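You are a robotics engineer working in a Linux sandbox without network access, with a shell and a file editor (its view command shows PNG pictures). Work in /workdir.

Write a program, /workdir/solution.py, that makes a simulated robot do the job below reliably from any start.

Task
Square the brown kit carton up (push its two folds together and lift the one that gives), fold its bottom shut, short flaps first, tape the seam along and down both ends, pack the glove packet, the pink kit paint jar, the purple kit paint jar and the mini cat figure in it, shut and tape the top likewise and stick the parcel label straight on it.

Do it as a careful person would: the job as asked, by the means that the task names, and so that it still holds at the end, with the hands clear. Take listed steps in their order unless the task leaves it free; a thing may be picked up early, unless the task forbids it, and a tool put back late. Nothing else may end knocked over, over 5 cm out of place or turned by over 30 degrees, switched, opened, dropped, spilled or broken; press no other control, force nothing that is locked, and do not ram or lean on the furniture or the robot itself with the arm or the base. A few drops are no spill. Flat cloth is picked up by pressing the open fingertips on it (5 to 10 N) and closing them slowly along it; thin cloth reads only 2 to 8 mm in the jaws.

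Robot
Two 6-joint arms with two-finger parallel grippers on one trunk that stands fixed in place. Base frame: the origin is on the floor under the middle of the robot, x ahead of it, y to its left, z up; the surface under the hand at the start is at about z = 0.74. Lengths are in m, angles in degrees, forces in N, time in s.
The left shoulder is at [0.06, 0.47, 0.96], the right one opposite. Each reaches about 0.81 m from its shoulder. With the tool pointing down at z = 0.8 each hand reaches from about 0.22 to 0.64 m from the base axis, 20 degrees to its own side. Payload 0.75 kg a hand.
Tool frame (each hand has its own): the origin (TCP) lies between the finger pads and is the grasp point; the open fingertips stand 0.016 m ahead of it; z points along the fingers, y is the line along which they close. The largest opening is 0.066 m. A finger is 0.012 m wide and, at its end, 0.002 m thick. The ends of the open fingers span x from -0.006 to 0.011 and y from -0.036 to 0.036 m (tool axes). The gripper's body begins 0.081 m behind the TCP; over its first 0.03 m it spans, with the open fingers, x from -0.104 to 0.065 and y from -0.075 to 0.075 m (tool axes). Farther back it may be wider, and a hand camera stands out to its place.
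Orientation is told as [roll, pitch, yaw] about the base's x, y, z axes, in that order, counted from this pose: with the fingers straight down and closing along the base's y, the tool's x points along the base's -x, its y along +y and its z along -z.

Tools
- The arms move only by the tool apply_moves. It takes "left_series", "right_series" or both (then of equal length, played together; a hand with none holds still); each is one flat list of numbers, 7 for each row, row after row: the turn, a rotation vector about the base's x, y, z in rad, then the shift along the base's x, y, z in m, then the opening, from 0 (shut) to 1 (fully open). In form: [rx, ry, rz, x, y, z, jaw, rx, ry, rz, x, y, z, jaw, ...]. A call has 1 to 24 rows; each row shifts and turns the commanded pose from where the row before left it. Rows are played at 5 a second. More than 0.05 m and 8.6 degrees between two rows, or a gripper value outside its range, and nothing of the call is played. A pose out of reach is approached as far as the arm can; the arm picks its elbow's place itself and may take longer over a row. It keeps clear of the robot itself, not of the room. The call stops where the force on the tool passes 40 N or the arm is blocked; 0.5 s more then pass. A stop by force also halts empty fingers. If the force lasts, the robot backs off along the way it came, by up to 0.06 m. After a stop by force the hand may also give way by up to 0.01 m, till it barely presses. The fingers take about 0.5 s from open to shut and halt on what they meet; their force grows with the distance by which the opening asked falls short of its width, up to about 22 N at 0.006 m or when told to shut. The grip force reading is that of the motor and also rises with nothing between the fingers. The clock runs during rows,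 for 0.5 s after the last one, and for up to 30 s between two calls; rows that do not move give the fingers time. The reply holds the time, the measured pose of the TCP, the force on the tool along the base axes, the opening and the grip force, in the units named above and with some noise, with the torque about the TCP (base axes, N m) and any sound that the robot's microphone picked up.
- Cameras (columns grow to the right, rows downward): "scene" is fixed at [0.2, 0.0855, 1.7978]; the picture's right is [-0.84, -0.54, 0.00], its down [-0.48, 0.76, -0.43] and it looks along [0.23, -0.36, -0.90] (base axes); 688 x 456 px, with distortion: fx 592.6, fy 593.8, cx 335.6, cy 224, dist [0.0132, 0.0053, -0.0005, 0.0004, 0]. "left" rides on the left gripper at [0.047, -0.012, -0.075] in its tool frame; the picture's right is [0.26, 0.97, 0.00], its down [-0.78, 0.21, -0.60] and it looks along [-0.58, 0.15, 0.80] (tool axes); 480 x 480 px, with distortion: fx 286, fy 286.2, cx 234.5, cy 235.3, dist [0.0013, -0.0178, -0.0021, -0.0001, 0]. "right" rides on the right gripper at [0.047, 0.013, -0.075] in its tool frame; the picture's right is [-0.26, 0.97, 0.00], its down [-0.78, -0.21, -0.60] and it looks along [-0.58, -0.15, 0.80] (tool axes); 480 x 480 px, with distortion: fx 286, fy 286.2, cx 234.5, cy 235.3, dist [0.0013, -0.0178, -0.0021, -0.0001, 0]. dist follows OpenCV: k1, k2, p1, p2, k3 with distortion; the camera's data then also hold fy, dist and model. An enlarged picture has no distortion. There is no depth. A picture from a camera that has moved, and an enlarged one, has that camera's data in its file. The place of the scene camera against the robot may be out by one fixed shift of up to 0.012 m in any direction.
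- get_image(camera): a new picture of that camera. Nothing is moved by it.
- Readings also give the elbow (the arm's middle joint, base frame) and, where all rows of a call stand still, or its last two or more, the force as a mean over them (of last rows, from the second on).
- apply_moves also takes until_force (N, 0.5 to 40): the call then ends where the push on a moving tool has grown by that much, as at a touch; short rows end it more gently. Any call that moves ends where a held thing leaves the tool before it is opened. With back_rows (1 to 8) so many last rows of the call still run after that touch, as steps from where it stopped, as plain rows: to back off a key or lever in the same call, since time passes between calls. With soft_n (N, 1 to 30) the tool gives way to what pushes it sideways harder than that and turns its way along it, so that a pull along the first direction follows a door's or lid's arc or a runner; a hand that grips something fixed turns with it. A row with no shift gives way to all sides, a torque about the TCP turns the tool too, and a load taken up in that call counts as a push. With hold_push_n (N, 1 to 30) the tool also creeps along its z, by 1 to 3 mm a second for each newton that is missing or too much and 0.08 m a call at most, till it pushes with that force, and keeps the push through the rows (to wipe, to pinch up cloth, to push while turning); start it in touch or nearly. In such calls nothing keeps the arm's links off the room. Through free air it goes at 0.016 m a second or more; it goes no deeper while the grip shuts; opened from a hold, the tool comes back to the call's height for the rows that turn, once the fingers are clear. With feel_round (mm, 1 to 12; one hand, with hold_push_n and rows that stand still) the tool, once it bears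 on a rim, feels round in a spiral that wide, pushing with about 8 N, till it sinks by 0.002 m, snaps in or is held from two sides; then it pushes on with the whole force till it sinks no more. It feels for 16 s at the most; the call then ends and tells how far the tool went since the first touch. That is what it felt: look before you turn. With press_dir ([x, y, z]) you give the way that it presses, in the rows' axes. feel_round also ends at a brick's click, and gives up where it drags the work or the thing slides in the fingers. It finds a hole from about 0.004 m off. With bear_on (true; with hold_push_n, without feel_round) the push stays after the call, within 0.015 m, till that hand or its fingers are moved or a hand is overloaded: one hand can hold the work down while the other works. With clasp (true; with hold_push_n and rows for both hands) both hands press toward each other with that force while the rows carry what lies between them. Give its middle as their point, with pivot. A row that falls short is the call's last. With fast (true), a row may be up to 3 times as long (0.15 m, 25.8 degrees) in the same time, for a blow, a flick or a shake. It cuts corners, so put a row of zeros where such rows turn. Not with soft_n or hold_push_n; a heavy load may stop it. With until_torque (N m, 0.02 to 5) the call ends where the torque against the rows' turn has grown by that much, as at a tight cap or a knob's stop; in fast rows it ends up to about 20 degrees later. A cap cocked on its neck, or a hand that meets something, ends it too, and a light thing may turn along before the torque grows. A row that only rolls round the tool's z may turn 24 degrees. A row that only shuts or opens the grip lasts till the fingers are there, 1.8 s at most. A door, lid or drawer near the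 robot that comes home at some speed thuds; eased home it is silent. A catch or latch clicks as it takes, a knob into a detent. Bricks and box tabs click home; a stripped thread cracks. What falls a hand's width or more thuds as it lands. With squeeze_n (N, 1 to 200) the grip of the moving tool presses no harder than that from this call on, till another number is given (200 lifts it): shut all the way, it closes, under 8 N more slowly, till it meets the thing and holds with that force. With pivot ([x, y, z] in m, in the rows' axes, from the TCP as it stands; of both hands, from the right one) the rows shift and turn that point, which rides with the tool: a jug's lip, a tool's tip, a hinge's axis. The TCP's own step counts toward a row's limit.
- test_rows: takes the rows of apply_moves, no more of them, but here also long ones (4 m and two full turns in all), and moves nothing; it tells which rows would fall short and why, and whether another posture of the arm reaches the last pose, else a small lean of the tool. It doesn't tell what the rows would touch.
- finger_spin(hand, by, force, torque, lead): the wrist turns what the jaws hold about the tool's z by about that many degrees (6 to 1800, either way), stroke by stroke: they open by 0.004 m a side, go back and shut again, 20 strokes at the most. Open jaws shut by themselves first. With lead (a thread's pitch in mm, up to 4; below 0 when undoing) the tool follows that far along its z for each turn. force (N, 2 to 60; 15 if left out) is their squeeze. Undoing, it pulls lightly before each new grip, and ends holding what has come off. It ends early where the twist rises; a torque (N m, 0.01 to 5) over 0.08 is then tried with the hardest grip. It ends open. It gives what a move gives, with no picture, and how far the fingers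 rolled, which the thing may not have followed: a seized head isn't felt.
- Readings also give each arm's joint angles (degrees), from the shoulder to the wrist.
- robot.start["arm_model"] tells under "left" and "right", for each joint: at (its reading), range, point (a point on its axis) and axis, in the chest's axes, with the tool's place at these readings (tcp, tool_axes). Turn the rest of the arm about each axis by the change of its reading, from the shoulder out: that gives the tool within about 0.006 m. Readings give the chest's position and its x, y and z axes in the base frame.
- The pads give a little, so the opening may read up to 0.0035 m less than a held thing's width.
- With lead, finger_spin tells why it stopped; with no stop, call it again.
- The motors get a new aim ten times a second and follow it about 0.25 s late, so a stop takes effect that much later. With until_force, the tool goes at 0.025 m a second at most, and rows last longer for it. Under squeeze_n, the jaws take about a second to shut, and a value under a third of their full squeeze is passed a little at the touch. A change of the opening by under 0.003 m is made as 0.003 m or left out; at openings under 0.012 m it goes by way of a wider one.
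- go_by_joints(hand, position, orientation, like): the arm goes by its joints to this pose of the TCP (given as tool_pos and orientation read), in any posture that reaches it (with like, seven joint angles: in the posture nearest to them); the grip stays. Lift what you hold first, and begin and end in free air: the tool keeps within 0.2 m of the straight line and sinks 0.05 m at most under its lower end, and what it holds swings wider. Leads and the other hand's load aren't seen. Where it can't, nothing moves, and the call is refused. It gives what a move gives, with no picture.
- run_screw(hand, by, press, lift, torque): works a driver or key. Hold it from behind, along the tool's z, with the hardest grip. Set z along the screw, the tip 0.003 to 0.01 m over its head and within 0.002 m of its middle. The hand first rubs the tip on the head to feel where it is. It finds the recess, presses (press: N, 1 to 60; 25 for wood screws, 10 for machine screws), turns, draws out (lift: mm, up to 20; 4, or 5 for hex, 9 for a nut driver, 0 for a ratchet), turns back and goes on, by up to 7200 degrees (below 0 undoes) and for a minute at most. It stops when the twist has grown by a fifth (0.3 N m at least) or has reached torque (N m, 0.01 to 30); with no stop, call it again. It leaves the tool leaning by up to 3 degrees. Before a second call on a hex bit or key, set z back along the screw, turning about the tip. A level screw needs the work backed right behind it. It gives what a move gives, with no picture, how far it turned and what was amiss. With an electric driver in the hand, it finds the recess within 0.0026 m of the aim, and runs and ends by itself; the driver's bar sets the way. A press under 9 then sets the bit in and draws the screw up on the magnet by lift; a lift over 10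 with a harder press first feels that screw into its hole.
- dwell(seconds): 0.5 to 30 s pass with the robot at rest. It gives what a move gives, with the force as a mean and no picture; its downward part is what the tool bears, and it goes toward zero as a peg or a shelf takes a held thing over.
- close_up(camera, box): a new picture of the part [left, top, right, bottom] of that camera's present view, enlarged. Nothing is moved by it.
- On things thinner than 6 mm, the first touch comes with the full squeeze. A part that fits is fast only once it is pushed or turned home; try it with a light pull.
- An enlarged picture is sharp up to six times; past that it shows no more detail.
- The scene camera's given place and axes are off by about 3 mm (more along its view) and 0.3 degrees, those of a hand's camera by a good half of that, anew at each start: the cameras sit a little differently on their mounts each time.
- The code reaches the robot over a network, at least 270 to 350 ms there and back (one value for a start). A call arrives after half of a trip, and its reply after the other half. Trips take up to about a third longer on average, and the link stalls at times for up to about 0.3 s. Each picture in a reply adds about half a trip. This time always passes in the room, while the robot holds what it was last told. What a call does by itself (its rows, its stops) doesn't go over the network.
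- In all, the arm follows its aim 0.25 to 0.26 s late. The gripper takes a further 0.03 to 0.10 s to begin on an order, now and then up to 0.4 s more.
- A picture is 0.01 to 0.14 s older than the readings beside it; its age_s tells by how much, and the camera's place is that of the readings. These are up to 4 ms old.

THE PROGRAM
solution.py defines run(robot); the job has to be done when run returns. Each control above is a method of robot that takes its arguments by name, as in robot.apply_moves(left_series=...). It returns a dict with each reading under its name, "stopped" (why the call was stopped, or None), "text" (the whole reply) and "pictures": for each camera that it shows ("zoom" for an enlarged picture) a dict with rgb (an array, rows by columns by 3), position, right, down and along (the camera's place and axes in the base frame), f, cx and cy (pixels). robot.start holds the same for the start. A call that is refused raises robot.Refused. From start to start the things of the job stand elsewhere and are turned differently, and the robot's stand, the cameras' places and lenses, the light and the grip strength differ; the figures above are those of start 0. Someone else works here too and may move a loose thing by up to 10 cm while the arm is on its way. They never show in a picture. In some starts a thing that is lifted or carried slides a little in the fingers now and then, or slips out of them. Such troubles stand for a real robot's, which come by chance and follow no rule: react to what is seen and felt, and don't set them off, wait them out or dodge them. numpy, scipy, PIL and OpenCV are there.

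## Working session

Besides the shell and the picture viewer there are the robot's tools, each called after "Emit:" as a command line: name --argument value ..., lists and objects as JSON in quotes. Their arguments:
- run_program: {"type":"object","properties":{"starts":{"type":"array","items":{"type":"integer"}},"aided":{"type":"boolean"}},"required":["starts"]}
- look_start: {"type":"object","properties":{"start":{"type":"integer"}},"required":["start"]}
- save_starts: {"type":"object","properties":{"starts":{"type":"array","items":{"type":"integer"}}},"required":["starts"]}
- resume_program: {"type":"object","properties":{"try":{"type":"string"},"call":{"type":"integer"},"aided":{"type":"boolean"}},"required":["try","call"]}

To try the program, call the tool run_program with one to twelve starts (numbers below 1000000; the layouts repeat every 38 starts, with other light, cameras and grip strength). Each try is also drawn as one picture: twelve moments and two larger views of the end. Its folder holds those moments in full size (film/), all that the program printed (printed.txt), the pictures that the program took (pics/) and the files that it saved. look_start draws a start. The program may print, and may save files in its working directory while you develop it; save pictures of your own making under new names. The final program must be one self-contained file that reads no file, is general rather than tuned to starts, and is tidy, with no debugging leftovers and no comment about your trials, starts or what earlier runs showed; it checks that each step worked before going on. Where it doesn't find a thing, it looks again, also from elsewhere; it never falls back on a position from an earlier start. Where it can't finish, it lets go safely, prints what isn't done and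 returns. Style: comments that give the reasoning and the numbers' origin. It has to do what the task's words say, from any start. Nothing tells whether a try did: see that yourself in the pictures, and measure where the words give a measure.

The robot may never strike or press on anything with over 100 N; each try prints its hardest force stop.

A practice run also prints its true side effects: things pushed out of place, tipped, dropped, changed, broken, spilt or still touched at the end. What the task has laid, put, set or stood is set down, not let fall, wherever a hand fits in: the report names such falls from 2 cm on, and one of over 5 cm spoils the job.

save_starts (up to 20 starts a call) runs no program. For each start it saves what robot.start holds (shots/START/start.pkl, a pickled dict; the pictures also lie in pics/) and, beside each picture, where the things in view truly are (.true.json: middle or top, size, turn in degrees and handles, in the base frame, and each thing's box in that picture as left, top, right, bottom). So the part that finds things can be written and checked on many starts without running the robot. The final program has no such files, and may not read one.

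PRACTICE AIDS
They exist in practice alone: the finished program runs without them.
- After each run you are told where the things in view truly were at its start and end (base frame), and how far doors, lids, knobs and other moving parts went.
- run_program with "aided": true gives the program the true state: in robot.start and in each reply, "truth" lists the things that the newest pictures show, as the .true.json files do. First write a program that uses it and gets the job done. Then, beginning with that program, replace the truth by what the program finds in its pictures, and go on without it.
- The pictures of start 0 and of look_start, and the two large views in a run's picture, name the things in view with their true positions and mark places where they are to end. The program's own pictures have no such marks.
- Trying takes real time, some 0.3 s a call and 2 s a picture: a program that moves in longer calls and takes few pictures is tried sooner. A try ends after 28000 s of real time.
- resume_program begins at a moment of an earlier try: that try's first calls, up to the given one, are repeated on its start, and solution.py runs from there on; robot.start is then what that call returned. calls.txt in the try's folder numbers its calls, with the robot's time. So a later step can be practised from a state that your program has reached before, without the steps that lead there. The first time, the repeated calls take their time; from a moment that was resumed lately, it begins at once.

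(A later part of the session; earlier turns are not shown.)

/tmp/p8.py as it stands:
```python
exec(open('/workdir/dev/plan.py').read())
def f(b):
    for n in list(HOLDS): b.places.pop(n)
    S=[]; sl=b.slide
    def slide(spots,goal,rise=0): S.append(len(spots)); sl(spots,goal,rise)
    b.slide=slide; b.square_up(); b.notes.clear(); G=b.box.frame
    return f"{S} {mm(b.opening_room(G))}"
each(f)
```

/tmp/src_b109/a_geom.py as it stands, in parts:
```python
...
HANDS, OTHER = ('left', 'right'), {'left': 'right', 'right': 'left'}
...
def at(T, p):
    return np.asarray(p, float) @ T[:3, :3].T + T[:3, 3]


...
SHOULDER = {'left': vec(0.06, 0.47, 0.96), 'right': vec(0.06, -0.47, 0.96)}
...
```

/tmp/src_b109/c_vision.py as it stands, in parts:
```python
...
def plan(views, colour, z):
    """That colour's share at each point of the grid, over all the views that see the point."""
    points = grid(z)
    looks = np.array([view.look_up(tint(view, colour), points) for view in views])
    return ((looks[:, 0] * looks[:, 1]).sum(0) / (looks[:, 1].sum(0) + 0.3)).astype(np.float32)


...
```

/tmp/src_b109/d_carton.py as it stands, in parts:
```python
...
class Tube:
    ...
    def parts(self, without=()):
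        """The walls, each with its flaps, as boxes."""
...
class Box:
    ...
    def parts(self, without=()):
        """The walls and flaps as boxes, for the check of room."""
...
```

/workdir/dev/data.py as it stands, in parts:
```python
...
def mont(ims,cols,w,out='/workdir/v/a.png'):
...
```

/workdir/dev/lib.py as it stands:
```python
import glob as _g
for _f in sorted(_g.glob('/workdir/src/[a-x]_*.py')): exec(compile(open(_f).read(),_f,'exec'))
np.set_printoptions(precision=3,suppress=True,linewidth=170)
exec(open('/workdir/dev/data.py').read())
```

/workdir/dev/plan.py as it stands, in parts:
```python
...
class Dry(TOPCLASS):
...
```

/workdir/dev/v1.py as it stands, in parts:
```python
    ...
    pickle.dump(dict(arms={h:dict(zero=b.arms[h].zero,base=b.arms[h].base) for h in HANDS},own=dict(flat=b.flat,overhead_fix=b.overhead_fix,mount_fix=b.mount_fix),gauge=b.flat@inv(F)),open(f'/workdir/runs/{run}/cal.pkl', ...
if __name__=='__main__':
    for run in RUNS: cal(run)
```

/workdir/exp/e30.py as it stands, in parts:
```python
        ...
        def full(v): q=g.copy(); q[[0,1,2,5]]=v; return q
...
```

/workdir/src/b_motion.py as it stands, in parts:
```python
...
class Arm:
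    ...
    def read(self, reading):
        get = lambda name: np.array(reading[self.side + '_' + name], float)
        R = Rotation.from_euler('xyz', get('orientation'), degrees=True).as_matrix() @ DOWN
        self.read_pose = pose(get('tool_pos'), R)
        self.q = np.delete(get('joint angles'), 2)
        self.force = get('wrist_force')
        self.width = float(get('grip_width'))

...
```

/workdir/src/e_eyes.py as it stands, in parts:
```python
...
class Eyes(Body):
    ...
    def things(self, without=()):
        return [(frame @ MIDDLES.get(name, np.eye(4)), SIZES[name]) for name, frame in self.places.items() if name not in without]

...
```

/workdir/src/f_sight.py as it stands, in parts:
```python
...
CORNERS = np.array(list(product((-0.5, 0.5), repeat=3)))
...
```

Emit:
run_program --starts '[10,17,19,22,23,25,26,27,33,36]' --aided true

```text
start 10: the program ran to its end; ended at 164 s after 91 calls; force stops 0; side effects: none; picture: runs/111_start10/film.png
truly, at the start (base frame, m): glove packet middle [0.38, 0.165, 0.753], turned 102.0 degrees; brown kit carton inside top [0.415, -0.138, 0.818], turned -110.0 degrees; kit paint jar middle [0.592, 0.019, 0.765], turned -49.0 degrees; kit paint jar middle [0.388, 0.039, 0.765], turned 171.0 degrees; mini cat figure middle [0.475, 0.086, 0.778], turned 109.0 degrees; parcel label middle [0.585, 0.148, 0.815], turned -68.0 degrees; brown kit carton back wall middle [0.405, -0.294, 0.751], turned to 178.0 degrees (shut 90.0, open 0.0); brown kit carton left wall middle [0.468, -0.12, 0.748], turned to 2.0 degrees (shut 90.0, open 0.0); brown kit carton front bottom flap middle [0.373, -0.123, 0.742], turned to 0.0 degrees (shut 90.0, open 0.0); brown kit carton back bottom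 flap middle [0.322, -0.264, 0.751], turned to 0.0 degrees (shut 90.0, open 0.0); brown kit carton left bottom flap middle [0.389, -0.091, 0.748], turned to 0.0 degrees (shut 90.0, open 0.0); brown kit carton front top flap middle [0.54, -0.184, 0.742], turned to 0.0 degrees (shut 90.0, open 0.0); brown kit carton back top flap middle [0.489, -0.325, 0.751], turned to 0.0 degrees (shut 90.0, open 0.0); brown kit carton left top flap middle [0.548, -0.15, 0.748], turned to 0.0 degrees (shut 90.0, open 0.0); leaflet middle [0.791, -0.152, 0.873], turned -92.0 degrees
truly, at the end (base frame, m): brown kit carton middle [0.456, -0.153, 0.742], turned -110.0 degrees; glove packet middle [0.39, 0.353, 0.753], turned -179.0 degrees; brown kit carton inside top [0.415, -0.138, 0.818], turned -110.0 degrees; kit paint jar middle [0.592, 0.019, 0.765], turned -49.0 degrees; kit paint jar middle [0.586, 0.376, 0.765], turned -148.0 degrees; mini cat figure middle [0.5, 0.375, 0.778], turned 110.0 degrees; parcel label middle [0.585, 0.148, 0.815], turned -68.0 degrees; label feeder middle [0.609, 0.158, 0.777], turned -68.0 degrees; brown kit carton right bottom flap middle [0.313, -0.298, 0.744], turned to -0.0 degrees (shut 90.0, open 0.0); brown kit carton right wall middle [0.393, -0.327, 0.744], turned to 2.0 degrees (shut 90.0, open 0.0); brown kit carton back bottom flap middle [0.322, -0.264, 0.751], turned to 0.0 degrees (shut 90.0, open 0.0); brown kit carton back wall middle [0.405, -0.294, 0.751], turned to 178.0 degrees (shut 90.0, open 0.0); brown kit carton right top flap middle [0.473, -0.356, 0.744], turned to -0.0 degrees (shut 90.0, open 0.0); brown kit carton back top flap middle [0.489, -0.325, 0.751], turned to 0.0 degrees (shut 90.0, open 0.0); brown kit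 carton front bottom flap middle [0.373, -0.123, 0.742], turned to 0.0 degrees (shut 90.0, open 0.0); brown kit carton left bottom flap middle [0.389, -0.091, 0.748], turned to 0.0 degrees (shut 90.0, open 0.0)
truly, parts that move: brown kit carton back wall turns from 90 (shut) to 0 (open) degrees: 178 at the start, 178 to 178 on the way, 178 at the end; brown kit carton left wall turns from 90 (shut) to 0 (open) degrees: 2 at the start, 2 to 2 on the way, 2 at the end; brown kit carton front bottom flap turns from 90 (shut) to 0 (open) degrees: 0 at the start, 0 to 0 on the way, 0 at the end; brown kit carton back bottom flap turns from 90 (shut) to 0 (open) degrees: 0 at the start, 0 to 0 on the way, 0 at the end; brown kit carton left bottom flap turns from 90 (shut) to 0 (open) degrees: 0 at the start, 0 to 0 on the way, 0 at the end; brown kit carton front top flap turns from 90 (shut) to 0 (open) degrees: 0 at the start, 0 to 0 on the way, 0 at the end; brown kit carton back top flap turns from 90 (shut) to 0 (open) degrees: 0 at the start, 0 to 0 on the way, 0 at the end; brown kit carton left top flap turns from 90 (shut) to 0 (open) degrees: 0 at the start, 0 to 0 on the way, 0 at the end

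start 17: the program ran to its end; ended at 140 s after 71 calls; force stops 0; side effects: none; picture: runs/111_start17/film.png
truly, at the start (base frame, m): brown kit carton middle [0.402, -0.195, 0.742], turned -78.0 degrees; glove packet middle [0.402, 0.042, 0.753], turned 52.0 degrees; brown kit carton inside top [0.359, -0.204, 0.818], turned -78.0 degrees; kit paint jar middle [0.351, 0.228, 0.765], turned 155.0 degrees; kit paint jar middle [0.304, 0.112, 0.765], turned -158.0 degrees; mini cat figure middle [0.479, 0.254, 0.778], turned -74.0 degrees; parcel label middle [0.527, 0.053, 0.815], turned -61.0 degrees; label feeder middle [0.549, 0.065, 0.777], turned -61.0 degrees; brown kit carton left bottom flap middle [0.312, -0.178, 0.748], turned to 0.0 degrees (shut 90.0, open 0.0); brown kit carton left wall middle [0.395, -0.16, 0.748], turned to 2.0 degrees (shut 90.0, open 0.0); brown kit carton front bottom flap middle [0.315, -0.213, 0.742], turned to 0.0 degrees (shut 90.0, open 0.0); brown kit carton left top flap middle [0.478, -0.143, 0.748], turned to 0.0 degrees (shut 90.0, open 0.0); brown kit carton front top flap middle [0.489, -0.176, 0.742], turned to 0.0 degrees (shut 90.0, open 0.0); brown kit carton back bottom flap middle [0.346, -0.359, 0.751], turned to 0.0 degrees (shut 90.0, open 0.0); brown kit carton back wall middle [0.433, -0.341, 0.751], turned to 178.0 degrees (shut 90.0, open 0.0); brown kit carton back top flap middle [0.52, -0.323, 0.751], turned to 0.0 degrees (shut 90.0, open 0.0)
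truly, at the end (base frame, m): brown kit carton middle [0.402, -0.195, 0.742], turned -78.0 degrees; glove packet middle [0.431, 0.405, 0.753], turned -179.0 degrees; brown kit carton inside top [0.359, -0.204, 0.818], turned -78.0 degrees; kit paint jar middle [0.351, 0.228, 0.765], turned 155.0 degrees; kit paint jar middle [0.323, 0.426, 0.765], turned -117.0 degrees; mini cat figure middle [0.479, 0.254, 0.778], turned -74.0 degrees; parcel label middle [0.527, 0.053, 0.815], turned -61.0 degrees; brown kit carton back bottom flap middle [0.346, -0.359, 0.751], turned to 0.0 degrees (shut 90.0, open 0.0); red tape gun middle [0.485, -0.517, 0.769], turned 17.0 degrees; brown kit carton back wall middle [0.433, -0.341, 0.751], turned to 178.0 degrees (shut 90.0, open 0.0); label feeder middle [0.549, 0.065, 0.777], turned -61.0 degrees; brown kit carton back top flap middle [0.52, -0.323, 0.751], turned to 0.0 degrees (shut 90.0, open 0.0); brown kit carton front bottom flap middle [0.315, -0.213, 0.742], turned to 0.0 degrees (shut 90.0, open 0.0); brown kit carton left bottom flap middle [0.312, -0.178, 0.748], turned to 0.0 degrees (shut 90.0, open 0.0)
truly, parts that move: brown kit carton left bottom flap turns from 90 (shut) to 0 (open) degrees: 0 at the start, 0 to 0 on the way, 0 at the end; brown kit carton left wall turns from 90 (shut) to 0 (open) degrees: 2 at the start, 2 to 2 on the way, 2 at the end; brown kit carton front bottom flap turns from 90 (shut) to 0 (open) degrees: 0 at the start, 0 to 0 on the way, 0 at the end; brown kit carton left top flap turns from 90 (shut) to 0 (open) degrees: 0 at the start, 0 to 0 on the way, 0 at the end; brown kit carton front top flap turns from 90 (shut) to 0 (open) degrees: 0 at the start, 0 to 0 on the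 way, 0 at the end; brown kit carton back bottom flap turns from 90 (shut) to 0 (open) degrees: 0 at the start, 0 to 0 on the way, 0 at the end; brown kit carton back wall turns from 90 (shut) to 0 (open) degrees: 178 at the start, 178 to 178 on the way, 178 at the end; brown kit carton back top flap turns from 90 (shut) to 0 (open) degrees: 0 at the start, 0 to 0 on the way, 0 at the end

start 19: the program ran to its end; ended at 208 s after 114 calls; force stops 0; side effects: none; picture: runs/111_start19/film.png
truly, at the start (base frame, m): brown kit carton middle [0.474, -0.205, 0.742], turned -90.0 degrees; glove packet middle [0.335, 0.062, 0.753], turned 143.0 degrees; brown kit carton inside top [0.429, -0.205, 0.818], turned -90.0 degrees; kit paint jar middle [0.561, -0.038, 0.765], turned -10.0 degrees; kit paint jar middle [0.43, 0.113, 0.765], turned -25.0 degrees; mini cat figure middle [0.547, 0.196, 0.778], turned 175.0 degrees; parcel label middle [0.594, 0.095, 0.815], turned -90.0 degrees; brown kit carton front bottom flap middle [0.385, -0.205, 0.742], turned to 0.0 degrees (shut 90.0, open 0.0); brown kit carton left bottom flap middle [0.389, -0.17, 0.748], turned to 0.0 degrees (shut 90.0, open 0.0); brown kit carton back bottom flap middle [0.385, -0.355, 0.751], turned to 0.0 degrees (shut 90.0, open 0.0); brown kit carton left wall middle [0.474, -0.17, 0.748], turned to 2.0 degrees (shut 90.0, open 0.0); brown kit carton back wall middle [0.474, -0.355, 0.751], turned to 178.0 degrees (shut 90.0, open 0.0); brown kit carton left top flap middle [0.559, -0.17, 0.748], turned to 0.0 degrees (shut 90.0, open 0.0); brown kit carton front top flap middle [0.563, -0.205, 0.742], turned to 0.0 degrees (shut 90.0, open 0.0); brown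 kit carton back top flap middle [0.563, -0.355, 0.751], turned to 0.0 degrees (shut 90.0, open 0.0); label feeder middle [0.62, 0.095, 0.777], turned -90.0 degrees
truly, at the end (base frame, m): brown kit carton middle [0.474, -0.205, 0.742], turned -90.0 degrees; glove packet middle [0.478, 0.355, 0.753], turned -179.0 degrees; brown kit carton inside top [0.429, -0.205, 0.818], turned -90.0 degrees; kit paint jar middle [0.586, 0.381, 0.765], turned 51.0 degrees; kit paint jar middle [0.37, 0.375, 0.765], turned 16.0 degrees; mini cat figure middle [0.547, 0.196, 0.778], turned 175.0 degrees; parcel label middle [0.594, 0.095, 0.815], turned -90.0 degrees; brown kit carton back bottom flap middle [0.385, -0.355, 0.751], turned to 0.0 degrees (shut 90.0, open 0.0); label feeder middle [0.62, 0.095, 0.777], turned -90.0 degrees; brown kit carton back wall middle [0.474, -0.355, 0.751], turned to 178.0 degrees (shut 90.0, open 0.0); brown kit carton front bottom flap middle [0.385, -0.205, 0.742], turned to 0.0 degrees (shut 90.0, open 0.0); brown kit carton left bottom flap middle [0.389, -0.17, 0.748], turned to 0.0 degrees (shut 90.0, open 0.0); red tape gun middle [0.488, -0.626, 0.769], turned 10.0 degrees; brown kit carton back top flap middle [0.563, -0.355, 0.751], turned to 0.0 degrees (shut 90.0, open 0.0); brown kit carton left wall middle [0.474, -0.17, 0.748], turned to 2.0 degrees (shut 90.0, open 0.0)
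truly, parts that move: brown kit carton front bottom flap turns from 90 (shut) to 0 (open) degrees: 0 at the start, 0 to 0 on the way, 0 at the end; brown kit carton left bottom flap turns from 90 (shut) to 0 (open) degrees: 0 at the start, 0 to 0 on the way, 0 at the end; brown kit carton back bottom flap turns from 90 (shut) to 0 (open) degrees: 0 at the start, 0 to 0 on the way, 0 at the end; brown kit carton left wall turns from 90 (shut) to 0 (open) degrees: 2 at the start, 2 to 2 on the way, 2 at the end; brown kit carton back wall turns from 90 (shut) to 0 (open) degrees: 178 at the start, 178 to 178 on the way, 178 at the end; brown kit carton left top flap turns from 90 (shut) to 0 (open) degrees: 0 at the start, 0 to 0 on the way, 0 at the end; brown kit carton front top flap turns from 90 (shut) to 0 (open) degrees: 0 at the start, 0 to 0 on the way, 0 at the end; brown kit carton back top flap turns from 90 (shut) to 0 (open) degrees: 0 at the start, 0 to 0 on the way, 0 at the end

start 22: the program ran to its end; ended at 110 s after 57 calls; force stops 0; side effects: none; picture: runs/111_start22/film.png
truly, at the start (base frame, m): brown kit carton middle [0.429, -0.134, 0.742], turned -65.0 degrees; glove packet middle [0.333, 0.192, 0.753], turned -41.0 degrees; brown kit carton inside top [0.388, -0.154, 0.818], turned -65.0 degrees; kit paint jar middle [0.489, 0.203, 0.765], turned 27.0 degrees; kit paint jar middle [0.426, 0.076, 0.765], turned 73.0 degrees; mini cat figure middle [0.353, 0.372, 0.778], turned 6.0 degrees; parcel label middle [0.609, 0.17, 0.815], turned -116.0 degrees; brown kit carton left bottom flap middle [0.337, -0.139, 0.748], turned to 0.0 degrees (shut 90.0, open 0.0); brown kit carton front bottom flap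 middle [0.349, -0.173, 0.742], turned to 0.0 degrees (shut 90.0, open 0.0); brown kit carton left wall middle [0.414, -0.103, 0.748], turned to 2.0 degrees (shut 90.0, open 0.0); brown kit carton left top flap middle [0.49, -0.066, 0.748], turned to 0.0 degrees (shut 90.0, open 0.0); brown kit carton back bottom flap middle [0.413, -0.308, 0.751], turned to 0.0 degrees (shut 90.0, open 0.0); brown kit carton front top flap middle [0.509, -0.096, 0.742], turned to 0.0 degrees (shut 90.0, open 0.0); brown kit carton back wall middle [0.493, -0.27, 0.751], turned to 178.0 degrees (shut 90.0, open 0.0)
truly, at the end (base frame, m): brown kit carton middle [0.429, -0.134, 0.742], turned -65.0 degrees; glove packet middle [0.333, 0.192, 0.753], turned -41.0 degrees; brown kit carton inside top [0.388, -0.154, 0.818], turned -65.0 degrees; kit paint jar middle [0.489, 0.203, 0.765], turned 27.0 degrees; kit paint jar middle [0.281, 0.452, 0.765], turned 113.0 degrees; mini cat figure middle [0.353, 0.372, 0.778], turned 6.0 degrees; parcel label middle [0.609, 0.17, 0.815], turned -116.0 degrees; red tape gun middle [0.421, -0.509, 0.769], turned 20.0 degrees; brown kit carton back bottom flap middle [0.413, -0.308, 0.751], turned to 0.0 degrees (shut 90.0, open 0.0); brown kit carton back wall middle [0.493, -0.27, 0.751], turned to 178.0 degrees (shut 90.0, open 0.0); brown kit carton front bottom flap middle [0.349, -0.173, 0.742], turned to 0.0 degrees (shut 90.0, open 0.0); brown kit carton left bottom flap middle [0.337, -0.139, 0.748], turned to 0.0 degrees (shut 90.0, open 0.0); brown kit carton left wall middle [0.414, -0.103, 0.748], turned to 2.0 degrees (shut 90.0, open 0.0); brown kit carton back top flap middle [0.573, -0.232, 0.751], turned to 0.0 degrees (shut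 90.0, open 0.0)
truly, parts that move: brown kit carton left bottom flap turns from 90 (shut) to 0 (open) degrees: 0 at the start, 0 to 0 on the way, 0 at the end; brown kit carton front bottom flap turns from 90 (shut) to 0 (open) degrees: 0 at the start, 0 to 0 on the way, 0 at the end; brown kit carton left wall turns from 90 (shut) to 0 (open) degrees: 2 at the start, 2 to 2 on the way, 2 at the end; brown kit carton left top flap turns from 90 (shut) to 0 (open) degrees: 0 at the start, 0 to 0 on the way, 0 at the end; brown kit carton back bottom flap turns from 90 (shut) to 0 (open) degrees: 0 at the start, 0 to 0 on the way, 0 at the end; brown kit carton front top flap turns from 90 (shut) to 0 (open) degrees: 0 at the start, 0 to 0 on the way, 0 at the end; brown kit carton back wall turns from 90 (shut) to 0 (open) degrees: 178 at the start, 178 to 178 on the way, 178 at the end; brown kit carton back top flap turns from 90 (shut) to 0 (open) degrees: 0 at the start, 0 to 0 on the way, 0 at the end

start 23: the program ran to its end; ended at 161 s after 89 calls; force stops 0; side effects: none; picture: runs/111_start23/film.png
truly, at the start (base frame, m): brown kit carton middle [0.408, -0.199, 0.742], turned -91.0 degrees; glove packet middle [0.45, 0.05, 0.753], turned -91.0 degrees; brown kit carton inside top [0.363, -0.198, 0.818], turned -91.0 degrees; kit paint jar middle [0.438, 0.267, 0.765], turned -74.0 degrees; kit paint jar middle [0.354, 0.148, 0.765], turned 44.0 degrees; mini cat figure middle [0.478, 0.164, 0.778], turned -81.0 degrees; parcel label middle [0.602, 0.06, 0.815], turned -88.0 degrees; brown kit carton left wall middle [0.408, -0.164, 0.748], turned to 2.0 degrees (shut 90.0, open 0.0); brown kit carton left bottom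 flap middle [0.324, -0.162, 0.748], turned to 0.0 degrees (shut 90.0, open 0.0); brown kit carton front bottom flap middle [0.319, -0.198, 0.742], turned to 0.0 degrees (shut 90.0, open 0.0); brown kit carton left top flap middle [0.493, -0.165, 0.748], turned to 0.0 degrees (shut 90.0, open 0.0); brown kit carton front top flap middle [0.497, -0.2, 0.742], turned to 0.0 degrees (shut 90.0, open 0.0); brown kit carton back wall middle [0.406, -0.349, 0.751], turned to 178.0 degrees (shut 90.0, open 0.0); brown kit carton back bottom flap middle [0.317, -0.347, 0.751], turned to 0.0 degrees (shut 90.0, open 0.0); brown kit carton back top flap middle [0.495, -0.35, 0.751], turned to 0.0 degrees (shut 90.0, open 0.0); label feeder middle [0.628, 0.061, 0.777], turned -88.0 degrees
truly, at the end (base frame, m): brown kit carton middle [0.408, -0.199, 0.742], turned -91.0 degrees; glove packet middle [0.552, 0.405, 0.753], turned 1.0 degrees; brown kit carton inside top [0.363, -0.198, 0.818], turned -91.0 degrees; kit paint jar middle [0.438, 0.267, 0.765], turned -74.0 degrees; kit paint jar middle [0.447, 0.43, 0.765], turned 84.0 degrees; mini cat figure middle [0.362, 0.427, 0.778], turned -65.0 degrees; parcel label middle [0.602, 0.06, 0.815], turned -88.0 degrees; brown kit carton back bottom flap middle [0.317, -0.347, 0.751], turned to 0.0 degrees (shut 90.0, open 0.0); brown kit carton back wall middle [0.406, -0.349, 0.751], turned to 178.0 degrees (shut 90.0, open 0.0); brown kit carton back top flap middle [0.495, -0.35, 0.751], turned to 0.0 degrees (shut 90.0, open 0.0); brown kit carton front bottom flap middle [0.319, -0.198, 0.742], turned to 0.0 degrees (shut 90.0, open 0.0); label feeder middle [0.628, 0.061, 0.777], turned -88.0 degrees; red tape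 gun middle [0.498, -0.561, 0.769], turned 32.0 degrees; brown kit carton left bottom flap middle [0.324, -0.162, 0.748], turned to 0.0 degrees (shut 90.0, open 0.0); brown kit carton left wall middle [0.408, -0.164, 0.748], turned to 2.0 degrees (shut 90.0, open 0.0); brown kit carton front top flap middle [0.497, -0.2, 0.742], turned to 0.0 degrees (shut 90.0, open 0.0)
truly, parts that move: brown kit carton left wall turns from 90 (shut) to 0 (open) degrees: 2 at the start, 2 to 2 on the way, 2 at the end; brown kit carton left bottom flap turns from 90 (shut) to 0 (open) degrees: 0 at the start, 0 to 0 on the way, 0 at the end; brown kit carton front bottom flap turns from 90 (shut) to 0 (open) degrees: 0 at the start, 0 to 0 on the way, 0 at the end; brown kit carton left top flap turns from 90 (shut) to 0 (open) degrees: 0 at the start, 0 to 0 on the way, 0 at the end; brown kit carton front top flap turns from 90 (shut) to 0 (open) degrees: 0 at the start, 0 to 0 on the way, 0 at the end; brown kit carton back wall turns from 90 (shut) to 0 (open) degrees: 178 at the start, 178 to 178 on the way, 178 at the end; brown kit carton back bottom flap turns from 90 (shut) to 0 (open) degrees: 0 at the start, 0 to 0 on the way, 0 at the end; brown kit carton back top flap turns from 90 (shut) to 0 (open) degrees: 0 at the start, 0 to 0 on the way, 0 at the end

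start 25: the program ran to its end; ended at 136 s after 74 calls; force stops 0; side effects: none; picture: runs/111_start25/film.png
truly, at the start (base frame, m): brown kit carton middle [0.391, -0.065, 0.742], turned -89.0 degrees; glove packet middle [0.464, 0.112, 0.753], turned -78.0 degrees; brown kit carton inside top [0.347, -0.065, 0.818], turned -89.0 degrees; kit paint jar middle [0.572, 0.025, 0.765], turned 48.0 degrees; kit paint jar middle [0.384, 0.395, 0.765], turned -8.0 degrees; mini cat figure middle [0.43, 0.25, 0.778], turned 177.0 degrees; parcel label middle [0.549, 0.254, 0.815], turned -56.0 degrees; brown kit carton left bottom flap middle [0.306, -0.031, 0.748], turned to 0.0 degrees (shut 90.0, open 0.0); brown kit carton front bottom flap middle [0.303, -0.066, 0.742], turned to 0.0 degrees (shut 90.0, open 0.0); brown kit carton left wall middle [0.391, -0.03, 0.748], turned to 2.0 degrees (shut 90.0, open 0.0); brown kit carton back bottom flap middle [0.305, -0.216, 0.751], turned to 0.0 degrees (shut 90.0, open 0.0); brown kit carton back wall middle [0.394, -0.215, 0.751], turned to 178.0 degrees (shut 90.0, open 0.0); label feeder middle [0.57, 0.268, 0.777], turned -56.0 degrees; brown kit carton left top flap middle [0.476, -0.028, 0.748], turned to 0.0 degrees (shut 90.0, open 0.0); brown kit carton front top flap middle [0.48, -0.063, 0.742], turned to 0.0 degrees (shut 90.0, open 0.0); brown kit carton back top flap middle [0.482, -0.213, 0.751], turned to 0.0 degrees (shut 90.0, open 0.0)
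truly, at the end (base frame, m): brown kit carton middle [0.391, -0.065, 0.742], turned -89.0 degrees; glove packet middle [0.482, 0.452, 0.753], turned 0.0 degrees; brown kit carton inside top [0.347, -0.065, 0.818], turned -89.0 degrees; kit paint jar middle [0.59, 0.436, 0.765], turned 49.0 degrees; kit paint jar middle [0.384, 0.395, 0.765], turned -8.0 degrees; mini cat figure middle [0.43, 0.25, 0.778], turned 177.0 degrees; parcel label middle [0.549, 0.254, 0.815], turned -56.0 degrees; label feeder middle [0.57, 0.268, 0.777], turned -56.0 degrees; brown kit carton right bottom flap middle [0.309, -0.251, 0.744], turned to -0.0 degrees (shut 90.0, open 0.0); brown kit carton back bottom flap middle [0.305, -0.216, 0.751], turned to 0.0 degrees (shut 90.0, open 0.0); red tape gun middle [0.468, -0.521, 0.769], turned 5.0 degrees; brown kit carton right wall middle [0.394, -0.25, 0.744], turned to 2.0 degrees (shut 90.0, open 0.0); brown kit carton back wall middle [0.394, -0.215, 0.751], turned to 178.0 degrees (shut 90.0, open 0.0); brown kit carton back top flap middle [0.482, -0.213, 0.751], turned to 0.0 degrees (shut 90.0, open 0.0)
truly, parts that move: brown kit carton left bottom flap turns from 90 (shut) to 0 (open) degrees: 0 at the start, 0 to 0 on the way, 0 at the end; brown kit carton front bottom flap turns from 90 (shut) to 0 (open) degrees: 0 at the start, 0 to 0 on the way, 0 at the end; brown kit carton left wall turns from 90 (shut) to 0 (open) degrees: 2 at the start, 2 to 2 on the way, 2 at the end; brown kit carton back bottom flap turns from 90 (shut) to 0 (open) degrees: 0 at the start, 0 to 0 on the way, 0 at the end; brown kit carton back wall turns from 90 (shut) to 0 (open) degrees: 178 at the start, 178 to 178 on the way, 178 at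 the end; brown kit carton left top flap turns from 90 (shut) to 0 (open) degrees: 0 at the start, 0 to 0 on the way, 0 at the end; brown kit carton front top flap turns from 90 (shut) to 0 (open) degrees: 0 at the start, 0 to 0 on the way, 0 at the end; brown kit carton back top flap turns from 90 (shut) to 0 (open) degrees: 0 at the start, 0 to 0 on the way, 0 at the end

start 26: the program ran to its end; ended at 143 s after 69 calls; force stops 0; side effects: none; picture: runs/111_start26/film.png
truly, at the start (base frame, m): brown kit carton middle [0.446, -0.204, 0.742], turned -93.0 degrees; glove packet middle [0.394, 0.276, 0.753], turned 160.0 degrees; brown kit carton inside top [0.402, -0.202, 0.818], turned -93.0 degrees; kit paint jar middle [0.289, 0.208, 0.765], turned -54.0 degrees; kit paint jar middle [0.497, 0.002, 0.765], turned -1.0 degrees; mini cat figure middle [0.414, -0.057, 0.778], turned 25.0 degrees; parcel label middle [0.544, 0.145, 0.815], turned -90.0 degrees; brown kit carton left bottom flap middle [0.363, -0.165, 0.748], turned to 0.0 degrees (shut 90.0, open 0.0); brown kit carton front bottom flap middle [0.357, -0.2, 0.742], turned to 0.0 degrees (shut 90.0, open 0.0); brown kit carton back bottom flap middle [0.351, -0.35, 0.751], turned to 0.0 degrees (shut 90.0, open 0.0); brown kit carton left wall middle [0.448, -0.169, 0.748], turned to 2.0 degrees (shut 90.0, open 0.0); brown kit carton back wall middle [0.44, -0.354, 0.751], turned to 178.0 degrees (shut 90.0, open 0.0); label feeder middle [0.57, 0.145, 0.777], turned -90.0 degrees; brown kit carton left top flap middle [0.533, -0.173, 0.748], turned to 0.0 degrees (shut 90.0, open 0.0); brown kit carton front top flap middle [0.535, -0.208, 0.742], turned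 to 0.0 degrees (shut 90.0, open 0.0); brown kit carton back top flap middle [0.528, -0.358, 0.751], turned to 0.0 degrees (shut 90.0, open 0.0)
truly, at the end (base frame, m): brown kit carton middle [0.446, -0.204, 0.742], turned -93.0 degrees; glove packet middle [0.394, 0.276, 0.753], turned 160.0 degrees; brown kit carton inside top [0.402, -0.202, 0.818], turned -93.0 degrees; kit paint jar middle [0.289, 0.208, 0.765], turned -54.0 degrees; kit paint jar middle [0.331, 0.426, 0.765], turned -121.0 degrees; mini cat figure middle [0.439, 0.423, 0.778], turned 135.0 degrees; parcel label middle [0.544, 0.145, 0.815], turned -90.0 degrees; brown kit carton back bottom flap middle [0.351, -0.35, 0.751], turned to 0.0 degrees (shut 90.0, open 0.0); brown kit carton back wall middle [0.44, -0.354, 0.751], turned to 178.0 degrees (shut 90.0, open 0.0); label feeder middle [0.57, 0.145, 0.777], turned -90.0 degrees; red tape gun middle [0.438, -0.576, 0.769], turned 10.0 degrees; brown kit carton front bottom flap middle [0.357, -0.2, 0.742], turned to 0.0 degrees (shut 90.0, open 0.0); brown kit carton back top flap middle [0.528, -0.358, 0.751], turned to 0.0 degrees (shut 90.0, open 0.0); brown kit carton left bottom flap middle [0.363, -0.165, 0.748], turned to 0.0 degrees (shut 90.0, open 0.0); brown kit carton left wall middle [0.448, -0.169, 0.748], turned to 2.0 degrees (shut 90.0, open 0.0); brown kit carton front top flap middle [0.535, -0.208, 0.742], turned to 0.0 degrees (shut 90.0, open 0.0)
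truly, parts that move: brown kit carton left bottom flap turns from 90 (shut) to 0 (open) degrees: 0 at the start, 0 to 0 on the way, 0 at the end; brown kit carton front bottom flap turns from 90 (shut) to 0 (open) degrees: 0 at the start, 0 to 0 on the way, 0 at the end; brown kit carton back bottom flap turns from 90 (shut) to 0 (open) degrees: 0 at the start, 0 to 0 on the way, 0 at the end; brown kit carton left wall turns from 90 (shut) to 0 (open) degrees: 2 at the start, 2 to 2 on the way, 2 at the end; brown kit carton back wall turns from 90 (shut) to 0 (open) degrees: 178 at the start, 178 to 178 on the way, 178 at the end; brown kit carton left top flap turns from 90 (shut) to 0 (open) degrees: 0 at the start, 0 to 0 on the way, 0 at the end; brown kit carton front top flap turns from 90 (shut) to 0 (open) degrees: 0 at the start, 0 to 0 on the way, 0 at the end; brown kit carton back top flap turns from 90 (shut) to 0 (open) degrees: 0 at the start, 0 to 0 on the way, 0 at the end

start 27: the program ran to its end; ended at 141 s after 76 calls; force stops 0; side effects: none; picture: runs/111_start27/film.png
truly, at the start (base frame, m): brown kit carton middle [0.424, -0.255, 0.742], turned -90.0 degrees; glove packet middle [0.4, 0.017, 0.753], turned 10.0 degrees; brown kit carton inside top [0.379, -0.255, 0.818], turned -90.0 degrees; kit paint jar middle [0.482, 0.177, 0.765], turned -88.0 degrees; kit paint jar middle [0.306, 0.015, 0.765], turned -105.0 degrees; mini cat figure middle [0.401, 0.197, 0.778], turned -173.0 degrees; parcel label middle [0.544, 0.045, 0.815], turned -90.0 degrees; brown kit carton left bottom flap middle [0.339, -0.22, 0.748], turned to 0.0 degrees (shut 90.0, open 0.0); brown kit carton front bottom flap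 middle [0.335, -0.255, 0.742], turned to 0.0 degrees (shut 90.0, open 0.0); brown kit carton left wall middle [0.424, -0.22, 0.748], turned to 2.0 degrees (shut 90.0, open 0.0); label feeder middle [0.57, 0.045, 0.777], turned -90.0 degrees; brown kit carton left top flap middle [0.509, -0.22, 0.748], turned to 0.0 degrees (shut 90.0, open 0.0); brown kit carton back bottom flap middle [0.335, -0.405, 0.751], turned to 0.0 degrees (shut 90.0, open 0.0); brown kit carton front top flap middle [0.513, -0.255, 0.742], turned to 0.0 degrees (shut 90.0, open 0.0); brown kit carton back wall middle [0.424, -0.405, 0.751], turned to 178.0 degrees (shut 90.0, open 0.0); brown kit carton back top flap middle [0.513, -0.405, 0.751], turned to 0.0 degrees (shut 90.0, open 0.0)
truly, at the end (base frame, m): brown kit carton middle [0.424, -0.255, 0.742], turned -90.0 degrees; glove packet middle [0.343, 0.307, 0.753], turned -31.0 degrees; brown kit carton inside top [0.379, -0.255, 0.818], turned -90.0 degrees; kit paint jar middle [0.482, 0.177, 0.765], turned -88.0 degrees; kit paint jar middle [0.45, 0.33, 0.765], turned -74.0 degrees; mini cat figure middle [0.401, 0.197, 0.778], turned -173.0 degrees; parcel label middle [0.544, 0.045, 0.815], turned -90.0 degrees; brown kit carton back bottom flap middle [0.335, -0.405, 0.751], turned to 0.0 degrees (shut 90.0, open 0.0); brown kit carton back wall middle [0.424, -0.405, 0.751], turned to 178.0 degrees (shut 90.0, open 0.0); label feeder middle [0.57, 0.045, 0.777], turned -90.0 degrees; brown kit carton front bottom flap middle [0.335, -0.255, 0.742], turned to 0.0 degrees (shut 90.0, open 0.0); brown kit carton left bottom flap middle [0.339, -0.22, 0.748], turned to 0.0 degrees (shut 90.0, open 0.0); brown kit carton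 back top flap middle [0.513, -0.405, 0.751], turned to 0.0 degrees (shut 90.0, open 0.0); brown kit carton left wall middle [0.424, -0.22, 0.748], turned to 2.0 degrees (shut 90.0, open 0.0); red tape gun middle [0.438, -0.676, 0.769], turned 10.0 degrees; brown kit carton front top flap middle [0.513, -0.255, 0.742], turned to 0.0 degrees (shut 90.0, open 0.0)
truly, parts that move: brown kit carton left bottom flap turns from 90 (shut) to 0 (open) degrees: 0 at the start, 0 to 0 on the way, 0 at the end; brown kit carton front bottom flap turns from 90 (shut) to 0 (open) degrees: 0 at the start, 0 to 0 on the way, 0 at the end; brown kit carton left wall turns from 90 (shut) to 0 (open) degrees: 2 at the start, 2 to 2 on the way, 2 at the end; brown kit carton left top flap turns from 90 (shut) to 0 (open) degrees: 0 at the start, 0 to 0 on the way, 0 at the end; brown kit carton back bottom flap turns from 90 (shut) to 0 (open) degrees: 0 at the start, 0 to 0 on the way, 0 at the end; brown kit carton front top flap turns from 90 (shut) to 0 (open) degrees: 0 at the start, 0 to 0 on the way, 0 at the end; brown kit carton back wall turns from 90 (shut) to 0 (open) degrees: 178 at the start, 178 to 178 on the way, 178 at the end; brown kit carton back top flap turns from 90 (shut) to 0 (open) degrees: 0 at the start, 0 to 0 on the way, 0 at the end

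start 33: the program ran to its end; ended at 255 s after 140 calls; force stops 0; side effects: none; picture: runs/111_start33/film.png
truly, at the start (base frame, m): brown kit carton middle [0.371, -0.231, 0.742], turned -91.0 degrees; glove packet middle [0.427, -0.017, 0.753], turned -95.0 degrees; brown kit carton inside top [0.326, -0.23, 0.818], turned -91.0 degrees; kit paint jar middle [0.592, -0.11, 0.765], turned -27.0 degrees; kit paint jar middle [0.315, 0.116, 0.765], turned -82.0 degrees; mini cat figure middle [0.393, 0.172, 0.778], turned -75.0 degrees; parcel label middle [0.544, 0.045, 0.815], turned -90.0 degrees; label feeder middle [0.57, 0.045, 0.777], turned -90.0 degrees; brown kit carton back wall middle [0.369, -0.381, 0.751], turned to 178.0 degrees (shut 90.0, open 0.0); brown kit carton back top flap middle [0.458, -0.382, 0.751], turned to 0.0 degrees (shut 90.0, open 0.0); brown kit carton left wall middle [0.371, -0.196, 0.748], turned to 2.0 degrees (shut 90.0, open 0.0); brown kit carton front top flap middle [0.459, -0.232, 0.742], turned to 0.0 degrees (shut 90.0, open 0.0); brown kit carton back bottom flap middle [0.28, -0.379, 0.751], turned to 0.0 degrees (shut 90.0, open 0.0); brown kit carton left top flap middle [0.456, -0.197, 0.748], turned to 0.0 degrees (shut 90.0, open 0.0); brown kit carton front bottom flap middle [0.282, -0.23, 0.742], turned to 0.0 degrees (shut 90.0, open 0.0); brown kit carton left bottom flap middle [0.286, -0.194, 0.748], turned to 0.0 degrees (shut 90.0, open 0.0)
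truly, at the end (base frame, m): brown kit carton middle [0.371, -0.231, 0.742], turned -91.0 degrees; glove packet middle [0.36, 0.227, 0.753], turned -60.0 degrees; brown kit carton inside top [0.326, -0.23, 0.818], turned -91.0 degrees; kit paint jar middle [0.515, 0.324, 0.765], turned 124.0 degrees; kit paint jar middle [0.422, 0.32, 0.765], turned -52.0 degrees; mini cat figure middle [0.323, 0.319, 0.778], turned -86.0 degrees; parcel label middle [0.544, 0.045, 0.815], turned -90.0 degrees; brown kit carton back bottom flap middle [0.28, -0.379, 0.751], turned to 0.0 degrees (shut 90.0, open 0.0); brown kit carton back wall middle [0.369, -0.381, 0.751], turned to 178.0 degrees (shut 90.0, open 0.0); label feeder middle [0.57, 0.045, 0.777], turned -90.0 degrees; brown kit carton back top flap middle [0.458, -0.382, 0.751], turned to 0.0 degrees (shut 90.0, open 0.0); brown kit carton front bottom flap middle [0.282, -0.23, 0.742], turned to 0.0 degrees (shut 90.0, open 0.0); brown kit carton left bottom flap middle [0.286, -0.194, 0.748], turned to 0.0 degrees (shut 90.0, open 0.0); brown kit carton left wall middle [0.371, -0.196, 0.748], turned to 2.0 degrees (shut 90.0, open 0.0); brown kit carton front top flap middle [0.459, -0.232, 0.742], turned to 0.0 degrees (shut 90.0, open 0.0); brown kit carton left top flap middle [0.456, -0.197, 0.748], turned to 0.0 degrees (shut 90.0, open 0.0)
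truly, parts that move: brown kit carton back wall turns from 90 (shut) to 0 (open) degrees: 178 at the start, 178 to 178 on the way, 178 at the end; brown kit carton back top flap turns from 90 (shut) to 0 (open) degrees: 0 at the start, 0 to 0 on the way, 0 at the end; brown kit carton left wall turns from 90 (shut) to 0 (open) degrees: 2 at the start, 2 to 2 on the way, 2 at the end; brown kit carton front top flap turns from 90 (shut) to 0 (open) degrees: 0 at the start, 0 to 0 on the way, 0 at the end; brown kit carton back bottom flap turns from 90 (shut) to 0 (open) degrees: 0 at the start, 0 to 0 on the way, 0 at the end; brown kit carton left top flap turns from 90 (shut) to 0 (open) degrees: 0 at the start, 0 to 0 on the way, 0 at the end; brown kit carton front bottom flap turns from 90 (shut) to 0 (open) degrees: 0 at the start, 0 to 0 on the way, 0 at the end; brown kit carton left bottom flap turns from 90 (shut) to 0 (open) degrees: 0 at the start, 0 to 0 on the way, 0 at the end

start 36: the program ran to its end; ended at 178 s after 92 calls; force stops 0; side effects: none; picture: runs/111_start36/film.png
truly, at the start (base frame, m): brown kit carton middle [0.421, -0.123, 0.742], turned -95.0 degrees; glove packet middle [0.367, 0.214, 0.753], turned 125.0 degrees; brown kit carton inside top [0.376, -0.12, 0.818], turned -95.0 degrees; kit paint jar middle [0.462, 0.388, 0.765], turned -38.0 degrees; kit paint jar middle [0.478, 0.063, 0.765], turned -57.0 degrees; mini cat figure middle [0.366, 0.07, 0.778], turned -58.0 degrees; parcel label middle [0.649, 0.135, 0.815], turned -84.0 degrees; brown kit carton left bottom flap middle [0.339, -0.082, 0.748], turned to 0.0 degrees (shut 90.0, open 0.0); brown kit carton front bottom flap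 middle [0.332, -0.116, 0.742], turned to 0.0 degrees (shut 90.0, open 0.0); brown kit carton left wall middle [0.423, -0.088, 0.748], turned to 2.0 degrees (shut 90.0, open 0.0); brown kit carton left top flap middle [0.508, -0.095, 0.748], turned to 0.0 degrees (shut 90.0, open 0.0); brown kit carton back bottom flap middle [0.32, -0.266, 0.751], turned to 0.0 degrees (shut 90.0, open 0.0); brown kit carton front top flap middle [0.509, -0.13, 0.742], turned to 0.0 degrees (shut 90.0, open 0.0); brown kit carton back wall middle [0.409, -0.273, 0.751], turned to 178.0 degrees (shut 90.0, open 0.0); brown kit carton back top flap middle [0.497, -0.28, 0.751], turned to 0.0 degrees (shut 90.0, open 0.0); label feeder middle [0.675, 0.138, 0.777], turned -84.0 degrees
truly, at the end (base frame, m): glove packet middle [0.367, 0.214, 0.753], turned 125.0 degrees; brown kit carton inside top [0.376, -0.12, 0.818], turned -95.0 degrees; kit paint jar middle [0.462, 0.388, 0.765], turned -38.0 degrees; kit paint jar middle [0.61, 0.424, 0.765], turned 150.0 degrees; mini cat figure middle [0.359, 0.453, 0.778], turned -19.0 degrees; parcel label middle [0.649, 0.135, 0.815], turned -84.0 degrees; brown kit carton right bottom flap middle [0.321, -0.301, 0.744], turned to -0.0 degrees (shut 90.0, open 0.0); brown kit carton back bottom flap middle [0.32, -0.266, 0.751], turned to 0.0 degrees (shut 90.0, open 0.0); brown kit carton back wall middle [0.409, -0.273, 0.751], turned to 178.0 degrees (shut 90.0, open 0.0); brown kit carton back top flap middle [0.497, -0.28, 0.751], turned to 0.0 degrees (shut 90.0, open 0.0); brown kit carton front bottom flap middle [0.332, -0.116, 0.742], turned to 0.0 degrees (shut 90.0, open 0.0); red tape gun middle [0.564, -0.554, 0.769],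 turned 25.0 degrees; brown kit carton left bottom flap middle [0.339, -0.082, 0.748], turned to 0.0 degrees (shut 90.0, open 0.0)
truly, parts that move: brown kit carton left bottom flap turns from 90 (shut) to 0 (open) degrees: 0 at the start, 0 to 0 on the way, 0 at the end; brown kit carton front bottom flap turns from 90 (shut) to 0 (open) degrees: 0 at the start, 0 to 0 on the way, 0 at the end; brown kit carton left wall turns from 90 (shut) to 0 (open) degrees: 2 at the start, 2 to 2 on the way, 2 at the end; brown kit carton left top flap turns from 90 (shut) to 0 (open) degrees: 0 at the start, 0 to 0 on the way, 0 at the end; brown kit carton back bottom flap turns from 90 (shut) to 0 (open) degrees: 0 at the start, 0 to 0 on the way, 0 at the end; brown kit carton front top flap turns from 90 (shut) to 0 (open) degrees: 0 at the start, 0 to 0 on the way, 0 at the end; brown kit carton back wall turns from 90 (shut) to 0 (open) degrees: 178 at the start, 178 to 178 on the way, 178 at the end; brown kit carton back top flap turns from 90 (shut) to 0 (open) degrees: 0 at the start, 0 to 0 on the way, 0 at the end
```

```bash
cd /workdir; export OMP_NUM_THREADS=1; for d in runs/111_start*; do echo "$(basename $d) $(cat $d/log.txt | cut -c1-170 | tr '\n' '|')"; done; python3 dev/db.py >/dev/null; cat > /tmp/l1.py <<'EOF'
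exec(open('/workdir/dev/plan.py').read())
def draw(b,extra=(),label=''):
    im=np.full((420,640,3),255,np.uint8); px=lambda p:np.int32(np.c_[(0.5-np.asarray(p)[:,1])*500,(0.86-np.asarray(p)[:,0])*500])
    cv2.polylines(im,[px([(b.front,-0.8),(b.front,b.left_edge),(0.86,b.left_edge)])],False,(0,0,0),1)
    cv2.polylines(im,[px([(0.177,-0.8),(0.177,0.6)])],False,(120,120,120),1)
    for s in HANDS: cv2.circle(im,tuple(int(a) for a in px([SHOULDER[s]])[0]),int(0.61*500),(200,200,200),1)
    for T,size in b.things(): cv2.polylines(im,[cv2.convexHull(px(at(T,CORNERS*size)))],True,(0,0,200),1)
    for box,c in [(b.box,(170,100,0))]+list(extra):
        for T,size in box.parts(): cv2.polylines(im,[cv2.convexHull(px(at(T,CORNERS*size)))],True,c,1)
    cv2.putText(im,f'{b.start} {label}',(5,25),0,0.8,(0,0,0),2); return im
if __name__=='__main__' and sys.argv[0].endswith('l1.py'): mont([draw(Dry(int(s))) for s in sys.argv[1:]],3,480)
EOF
python3 /tmp/l1.py 3 30 17 27 33 28 34 29 10; python3 /tmp/p8.py | cut -c1-120
```

```text
111_start10 flat [490, -47, 740] h-109.7 a2.0 gauge [-4, 3, 0] 0.4 edges 0.272 0.420 labe[3, -2, -1] tape? pink[2, -1] purp[1, -1] glov[5, -1, -1] cat [3, -3, -4]|TROUBLE clear_table Trouble('the table cannot be cleared for the carton') clear_table |
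111_start17 flat [381, -86, 740] h-78.3 a2.0 gauge [1, 1, 0] -0.0 edges 0.224 0.468 labe[0, -1, 0] tape[0, 1, 1] pink[0, -2] purp[0, -1] glov[0, -1, 0] cat [-1, -2, -1]|
111_start19 flat [471, -95, 740] h-89.8 a2.0 gauge [-3, 0, 0] 0.2 edges 0.272 0.416 labe[1, -1, 0] tape[0, 1, 3] pink[1, -1] purp[1, -1] glov[1, -1, 0] cat [0, -2, 5]|
111_start22 flat [384, -34, 740] h-64.6 a2.0 gauge [2, 1, 0] 0.1 edges 0.228 0.516 labe[0, -2, 0] tape[-1, 1, 2] pink[0, -2] purp[0, -1] glov[0, -1, 0] cat [-1, -2, -6]|
111_start23 flat [409, -89, 740] h-90.9 a2.0 gauge [-1, 0, 0] -0.1 edges 0.272 0.464 labe[1, 0, 0] tape[-2, 1, 0] pink[1, -1] purp[-1, -1] glov[-1, -1, 0] cat [-1, -2, 6]|
111_start25 flat [393, 45, 740] h-89.2 a2.0 gauge [3, 0, 0] 0.0 edges 0.276 0.524 labe[0, -1, 0] tape[-1, 1, 2] pink[0, 0] purp[0, -1] glov[-1, 0, 0] cat ?|
111_start26 flat [445, -92, 740] h-92.3 a2.0 gauge [-7, 1, 0] 0.3 edges 0.220 0.468 labe[2, -1, 0] tape[1, 1, 3] pink[2, -1] purp[2, -1] glov[3, -1, 0] cat [0, -1, 5]|
111_start27 flat [422, -143, 740] h-89.7 a2.0 gauge [-2, 2, 0] 0.3 edges 0.224 0.368 labe[0, -1, 0] tape[-2, 3, 1] pink[1, -2] purp[0, -1] glov[0, -1, 0] cat [-2, -7, -7]|
111_start33 flat [373, -123, 740] h-91.0 a2.0 gauge [2, -2, 0] -0.3 edges 0.228 0.364 labe[0, -1, 0] tape[-1, 4, 0] pink[0, -1] purp[0, -1] glov[-1, -1, 0] cat [-2, -2, 0]|
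111_start36 flat [431, -16, 740] h-94.6 a2.0 gauge [1, -3, 0] 0.1 edges 0.276 0.516 labe[1, -1, 0] tape[-1, 1, 3] pink[2, -1] purp[1, -1] glov[2, -1, 0] cat [1, -1, -2]|73 !!  row 8 (left ): the held thing left the tool clear_table>carry>travel|92 AGAIN purple jar [613, 420, 765] [3, -2]|92 carry left purp False [520, 450, 765] lean 8|
0  [1, 2, 1] 12 [64 calls 294 rows 4s]
1  [1] 12 [53 calls 253 rows 1s]
2  [1, 2] 12 [58 calls 275 rows 5s]
3 slide.r30 slide.r30 slide.r30 slide.r30 slide.r30 slide.r30 slide.r30 slide.r30 slide.r30 slide.r30 slide.r30 slide.r3
4  [1] 10 [50 calls 208 rows 3s]
5  [2] 12 [52 calls 232 rows 3s]
6  [2] 10 [52 calls 232 rows 6s]
7  [1, 2, 1] 12 [64 calls 305 rows 4s]
8  [1, 2, 1] 12 [64 calls 301 rows 4s]
9  [1, 2] 12 [58 calls 270 rows 4s]
10  [1] 12 [50 calls 204 rows 1s]
11  [2] 7 [52 calls 256 rows 5s]
12  [1] 12 [50 calls 204 rows 1s]
13  [1] 12 [50 calls 205 rows 1s]
14  [1, 2, 1] 12 [64 calls 363 rows 3s]
15  [1, 2, 1] 12 [64 calls 292 rows 3s]
16  [2, 1] 12 [58 calls 269 rows 3s]
17 slide.r30 slide.l30 slide.r30 slide.r30 slide.r30 slide.r30 slide.r30 slide.r30 slide.r30 slide.r30 slide.r30 slide.r
18  [1, 2] 12 [58 calls 308 rows 5s]
19  [1, 2, 1] 12 [64 calls 297 rows 3s]
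20  [2] 12 [52 calls 224 rows 2s]
21  [1, 2, 1] 12 [65 calls 344 rows 4s]
22  [1, 2] 12 [58 calls 290 rows 4s]
23  [1, 2, 1] 9 [64 calls 298 rows 4s]
24  [1] 12 [50 calls 211 rows 1s]
25  [1] 12 [50 calls 210 rows 1s]
26  [1] 12 [50 calls 209 rows 1s]
27 slide.r30 slide.l30 slide.r30 slide.r30 slide.r30 slide.r30 slide.r30 slide.r30 slide.r30 slide.r30 slide.r30 slide.r
28 slide.l30 slide.r30 slide.r30 slide.r30 slide.r30 slide.r30 slide.r30 slide.r30 slide.r30 slide.r30 slide.r30 slide.r
29  [1, 1, 2, 1] 3 [70 calls 350 rows 8s]
30 slide.r30 slide.l2 slide.r30 slide.r30 slide.r30 slide.r30 slide.r30 slide.r30 slide.r30 slide.r30 slide.r30 slide.r3
31  [1, 2, 1] 9 [64 calls 326 rows 5s]
32  [1, 2, 1] 9 [64 calls 391 rows 5s]
33 slide.r30 slide.l30 slide.r30 slide.r30 slide.r30 slide.r30 slide.r30 slide.r30 slide.r30 slide.r30 slide.r30 slide.r
34 slide.l20 slide.r30 slide.r30 slide.r30 slide.r30 slide.r30 slide.r30 slide.r30 slide.r30 slide.r30 slide.r30 slide.r
35  [1] 12 [50 calls 202 rows 1s]
36  [1] 12 [50 calls 210 rows 1s]
37  [1, 2, 1] 9 [64 calls 333 rows 7s]
```

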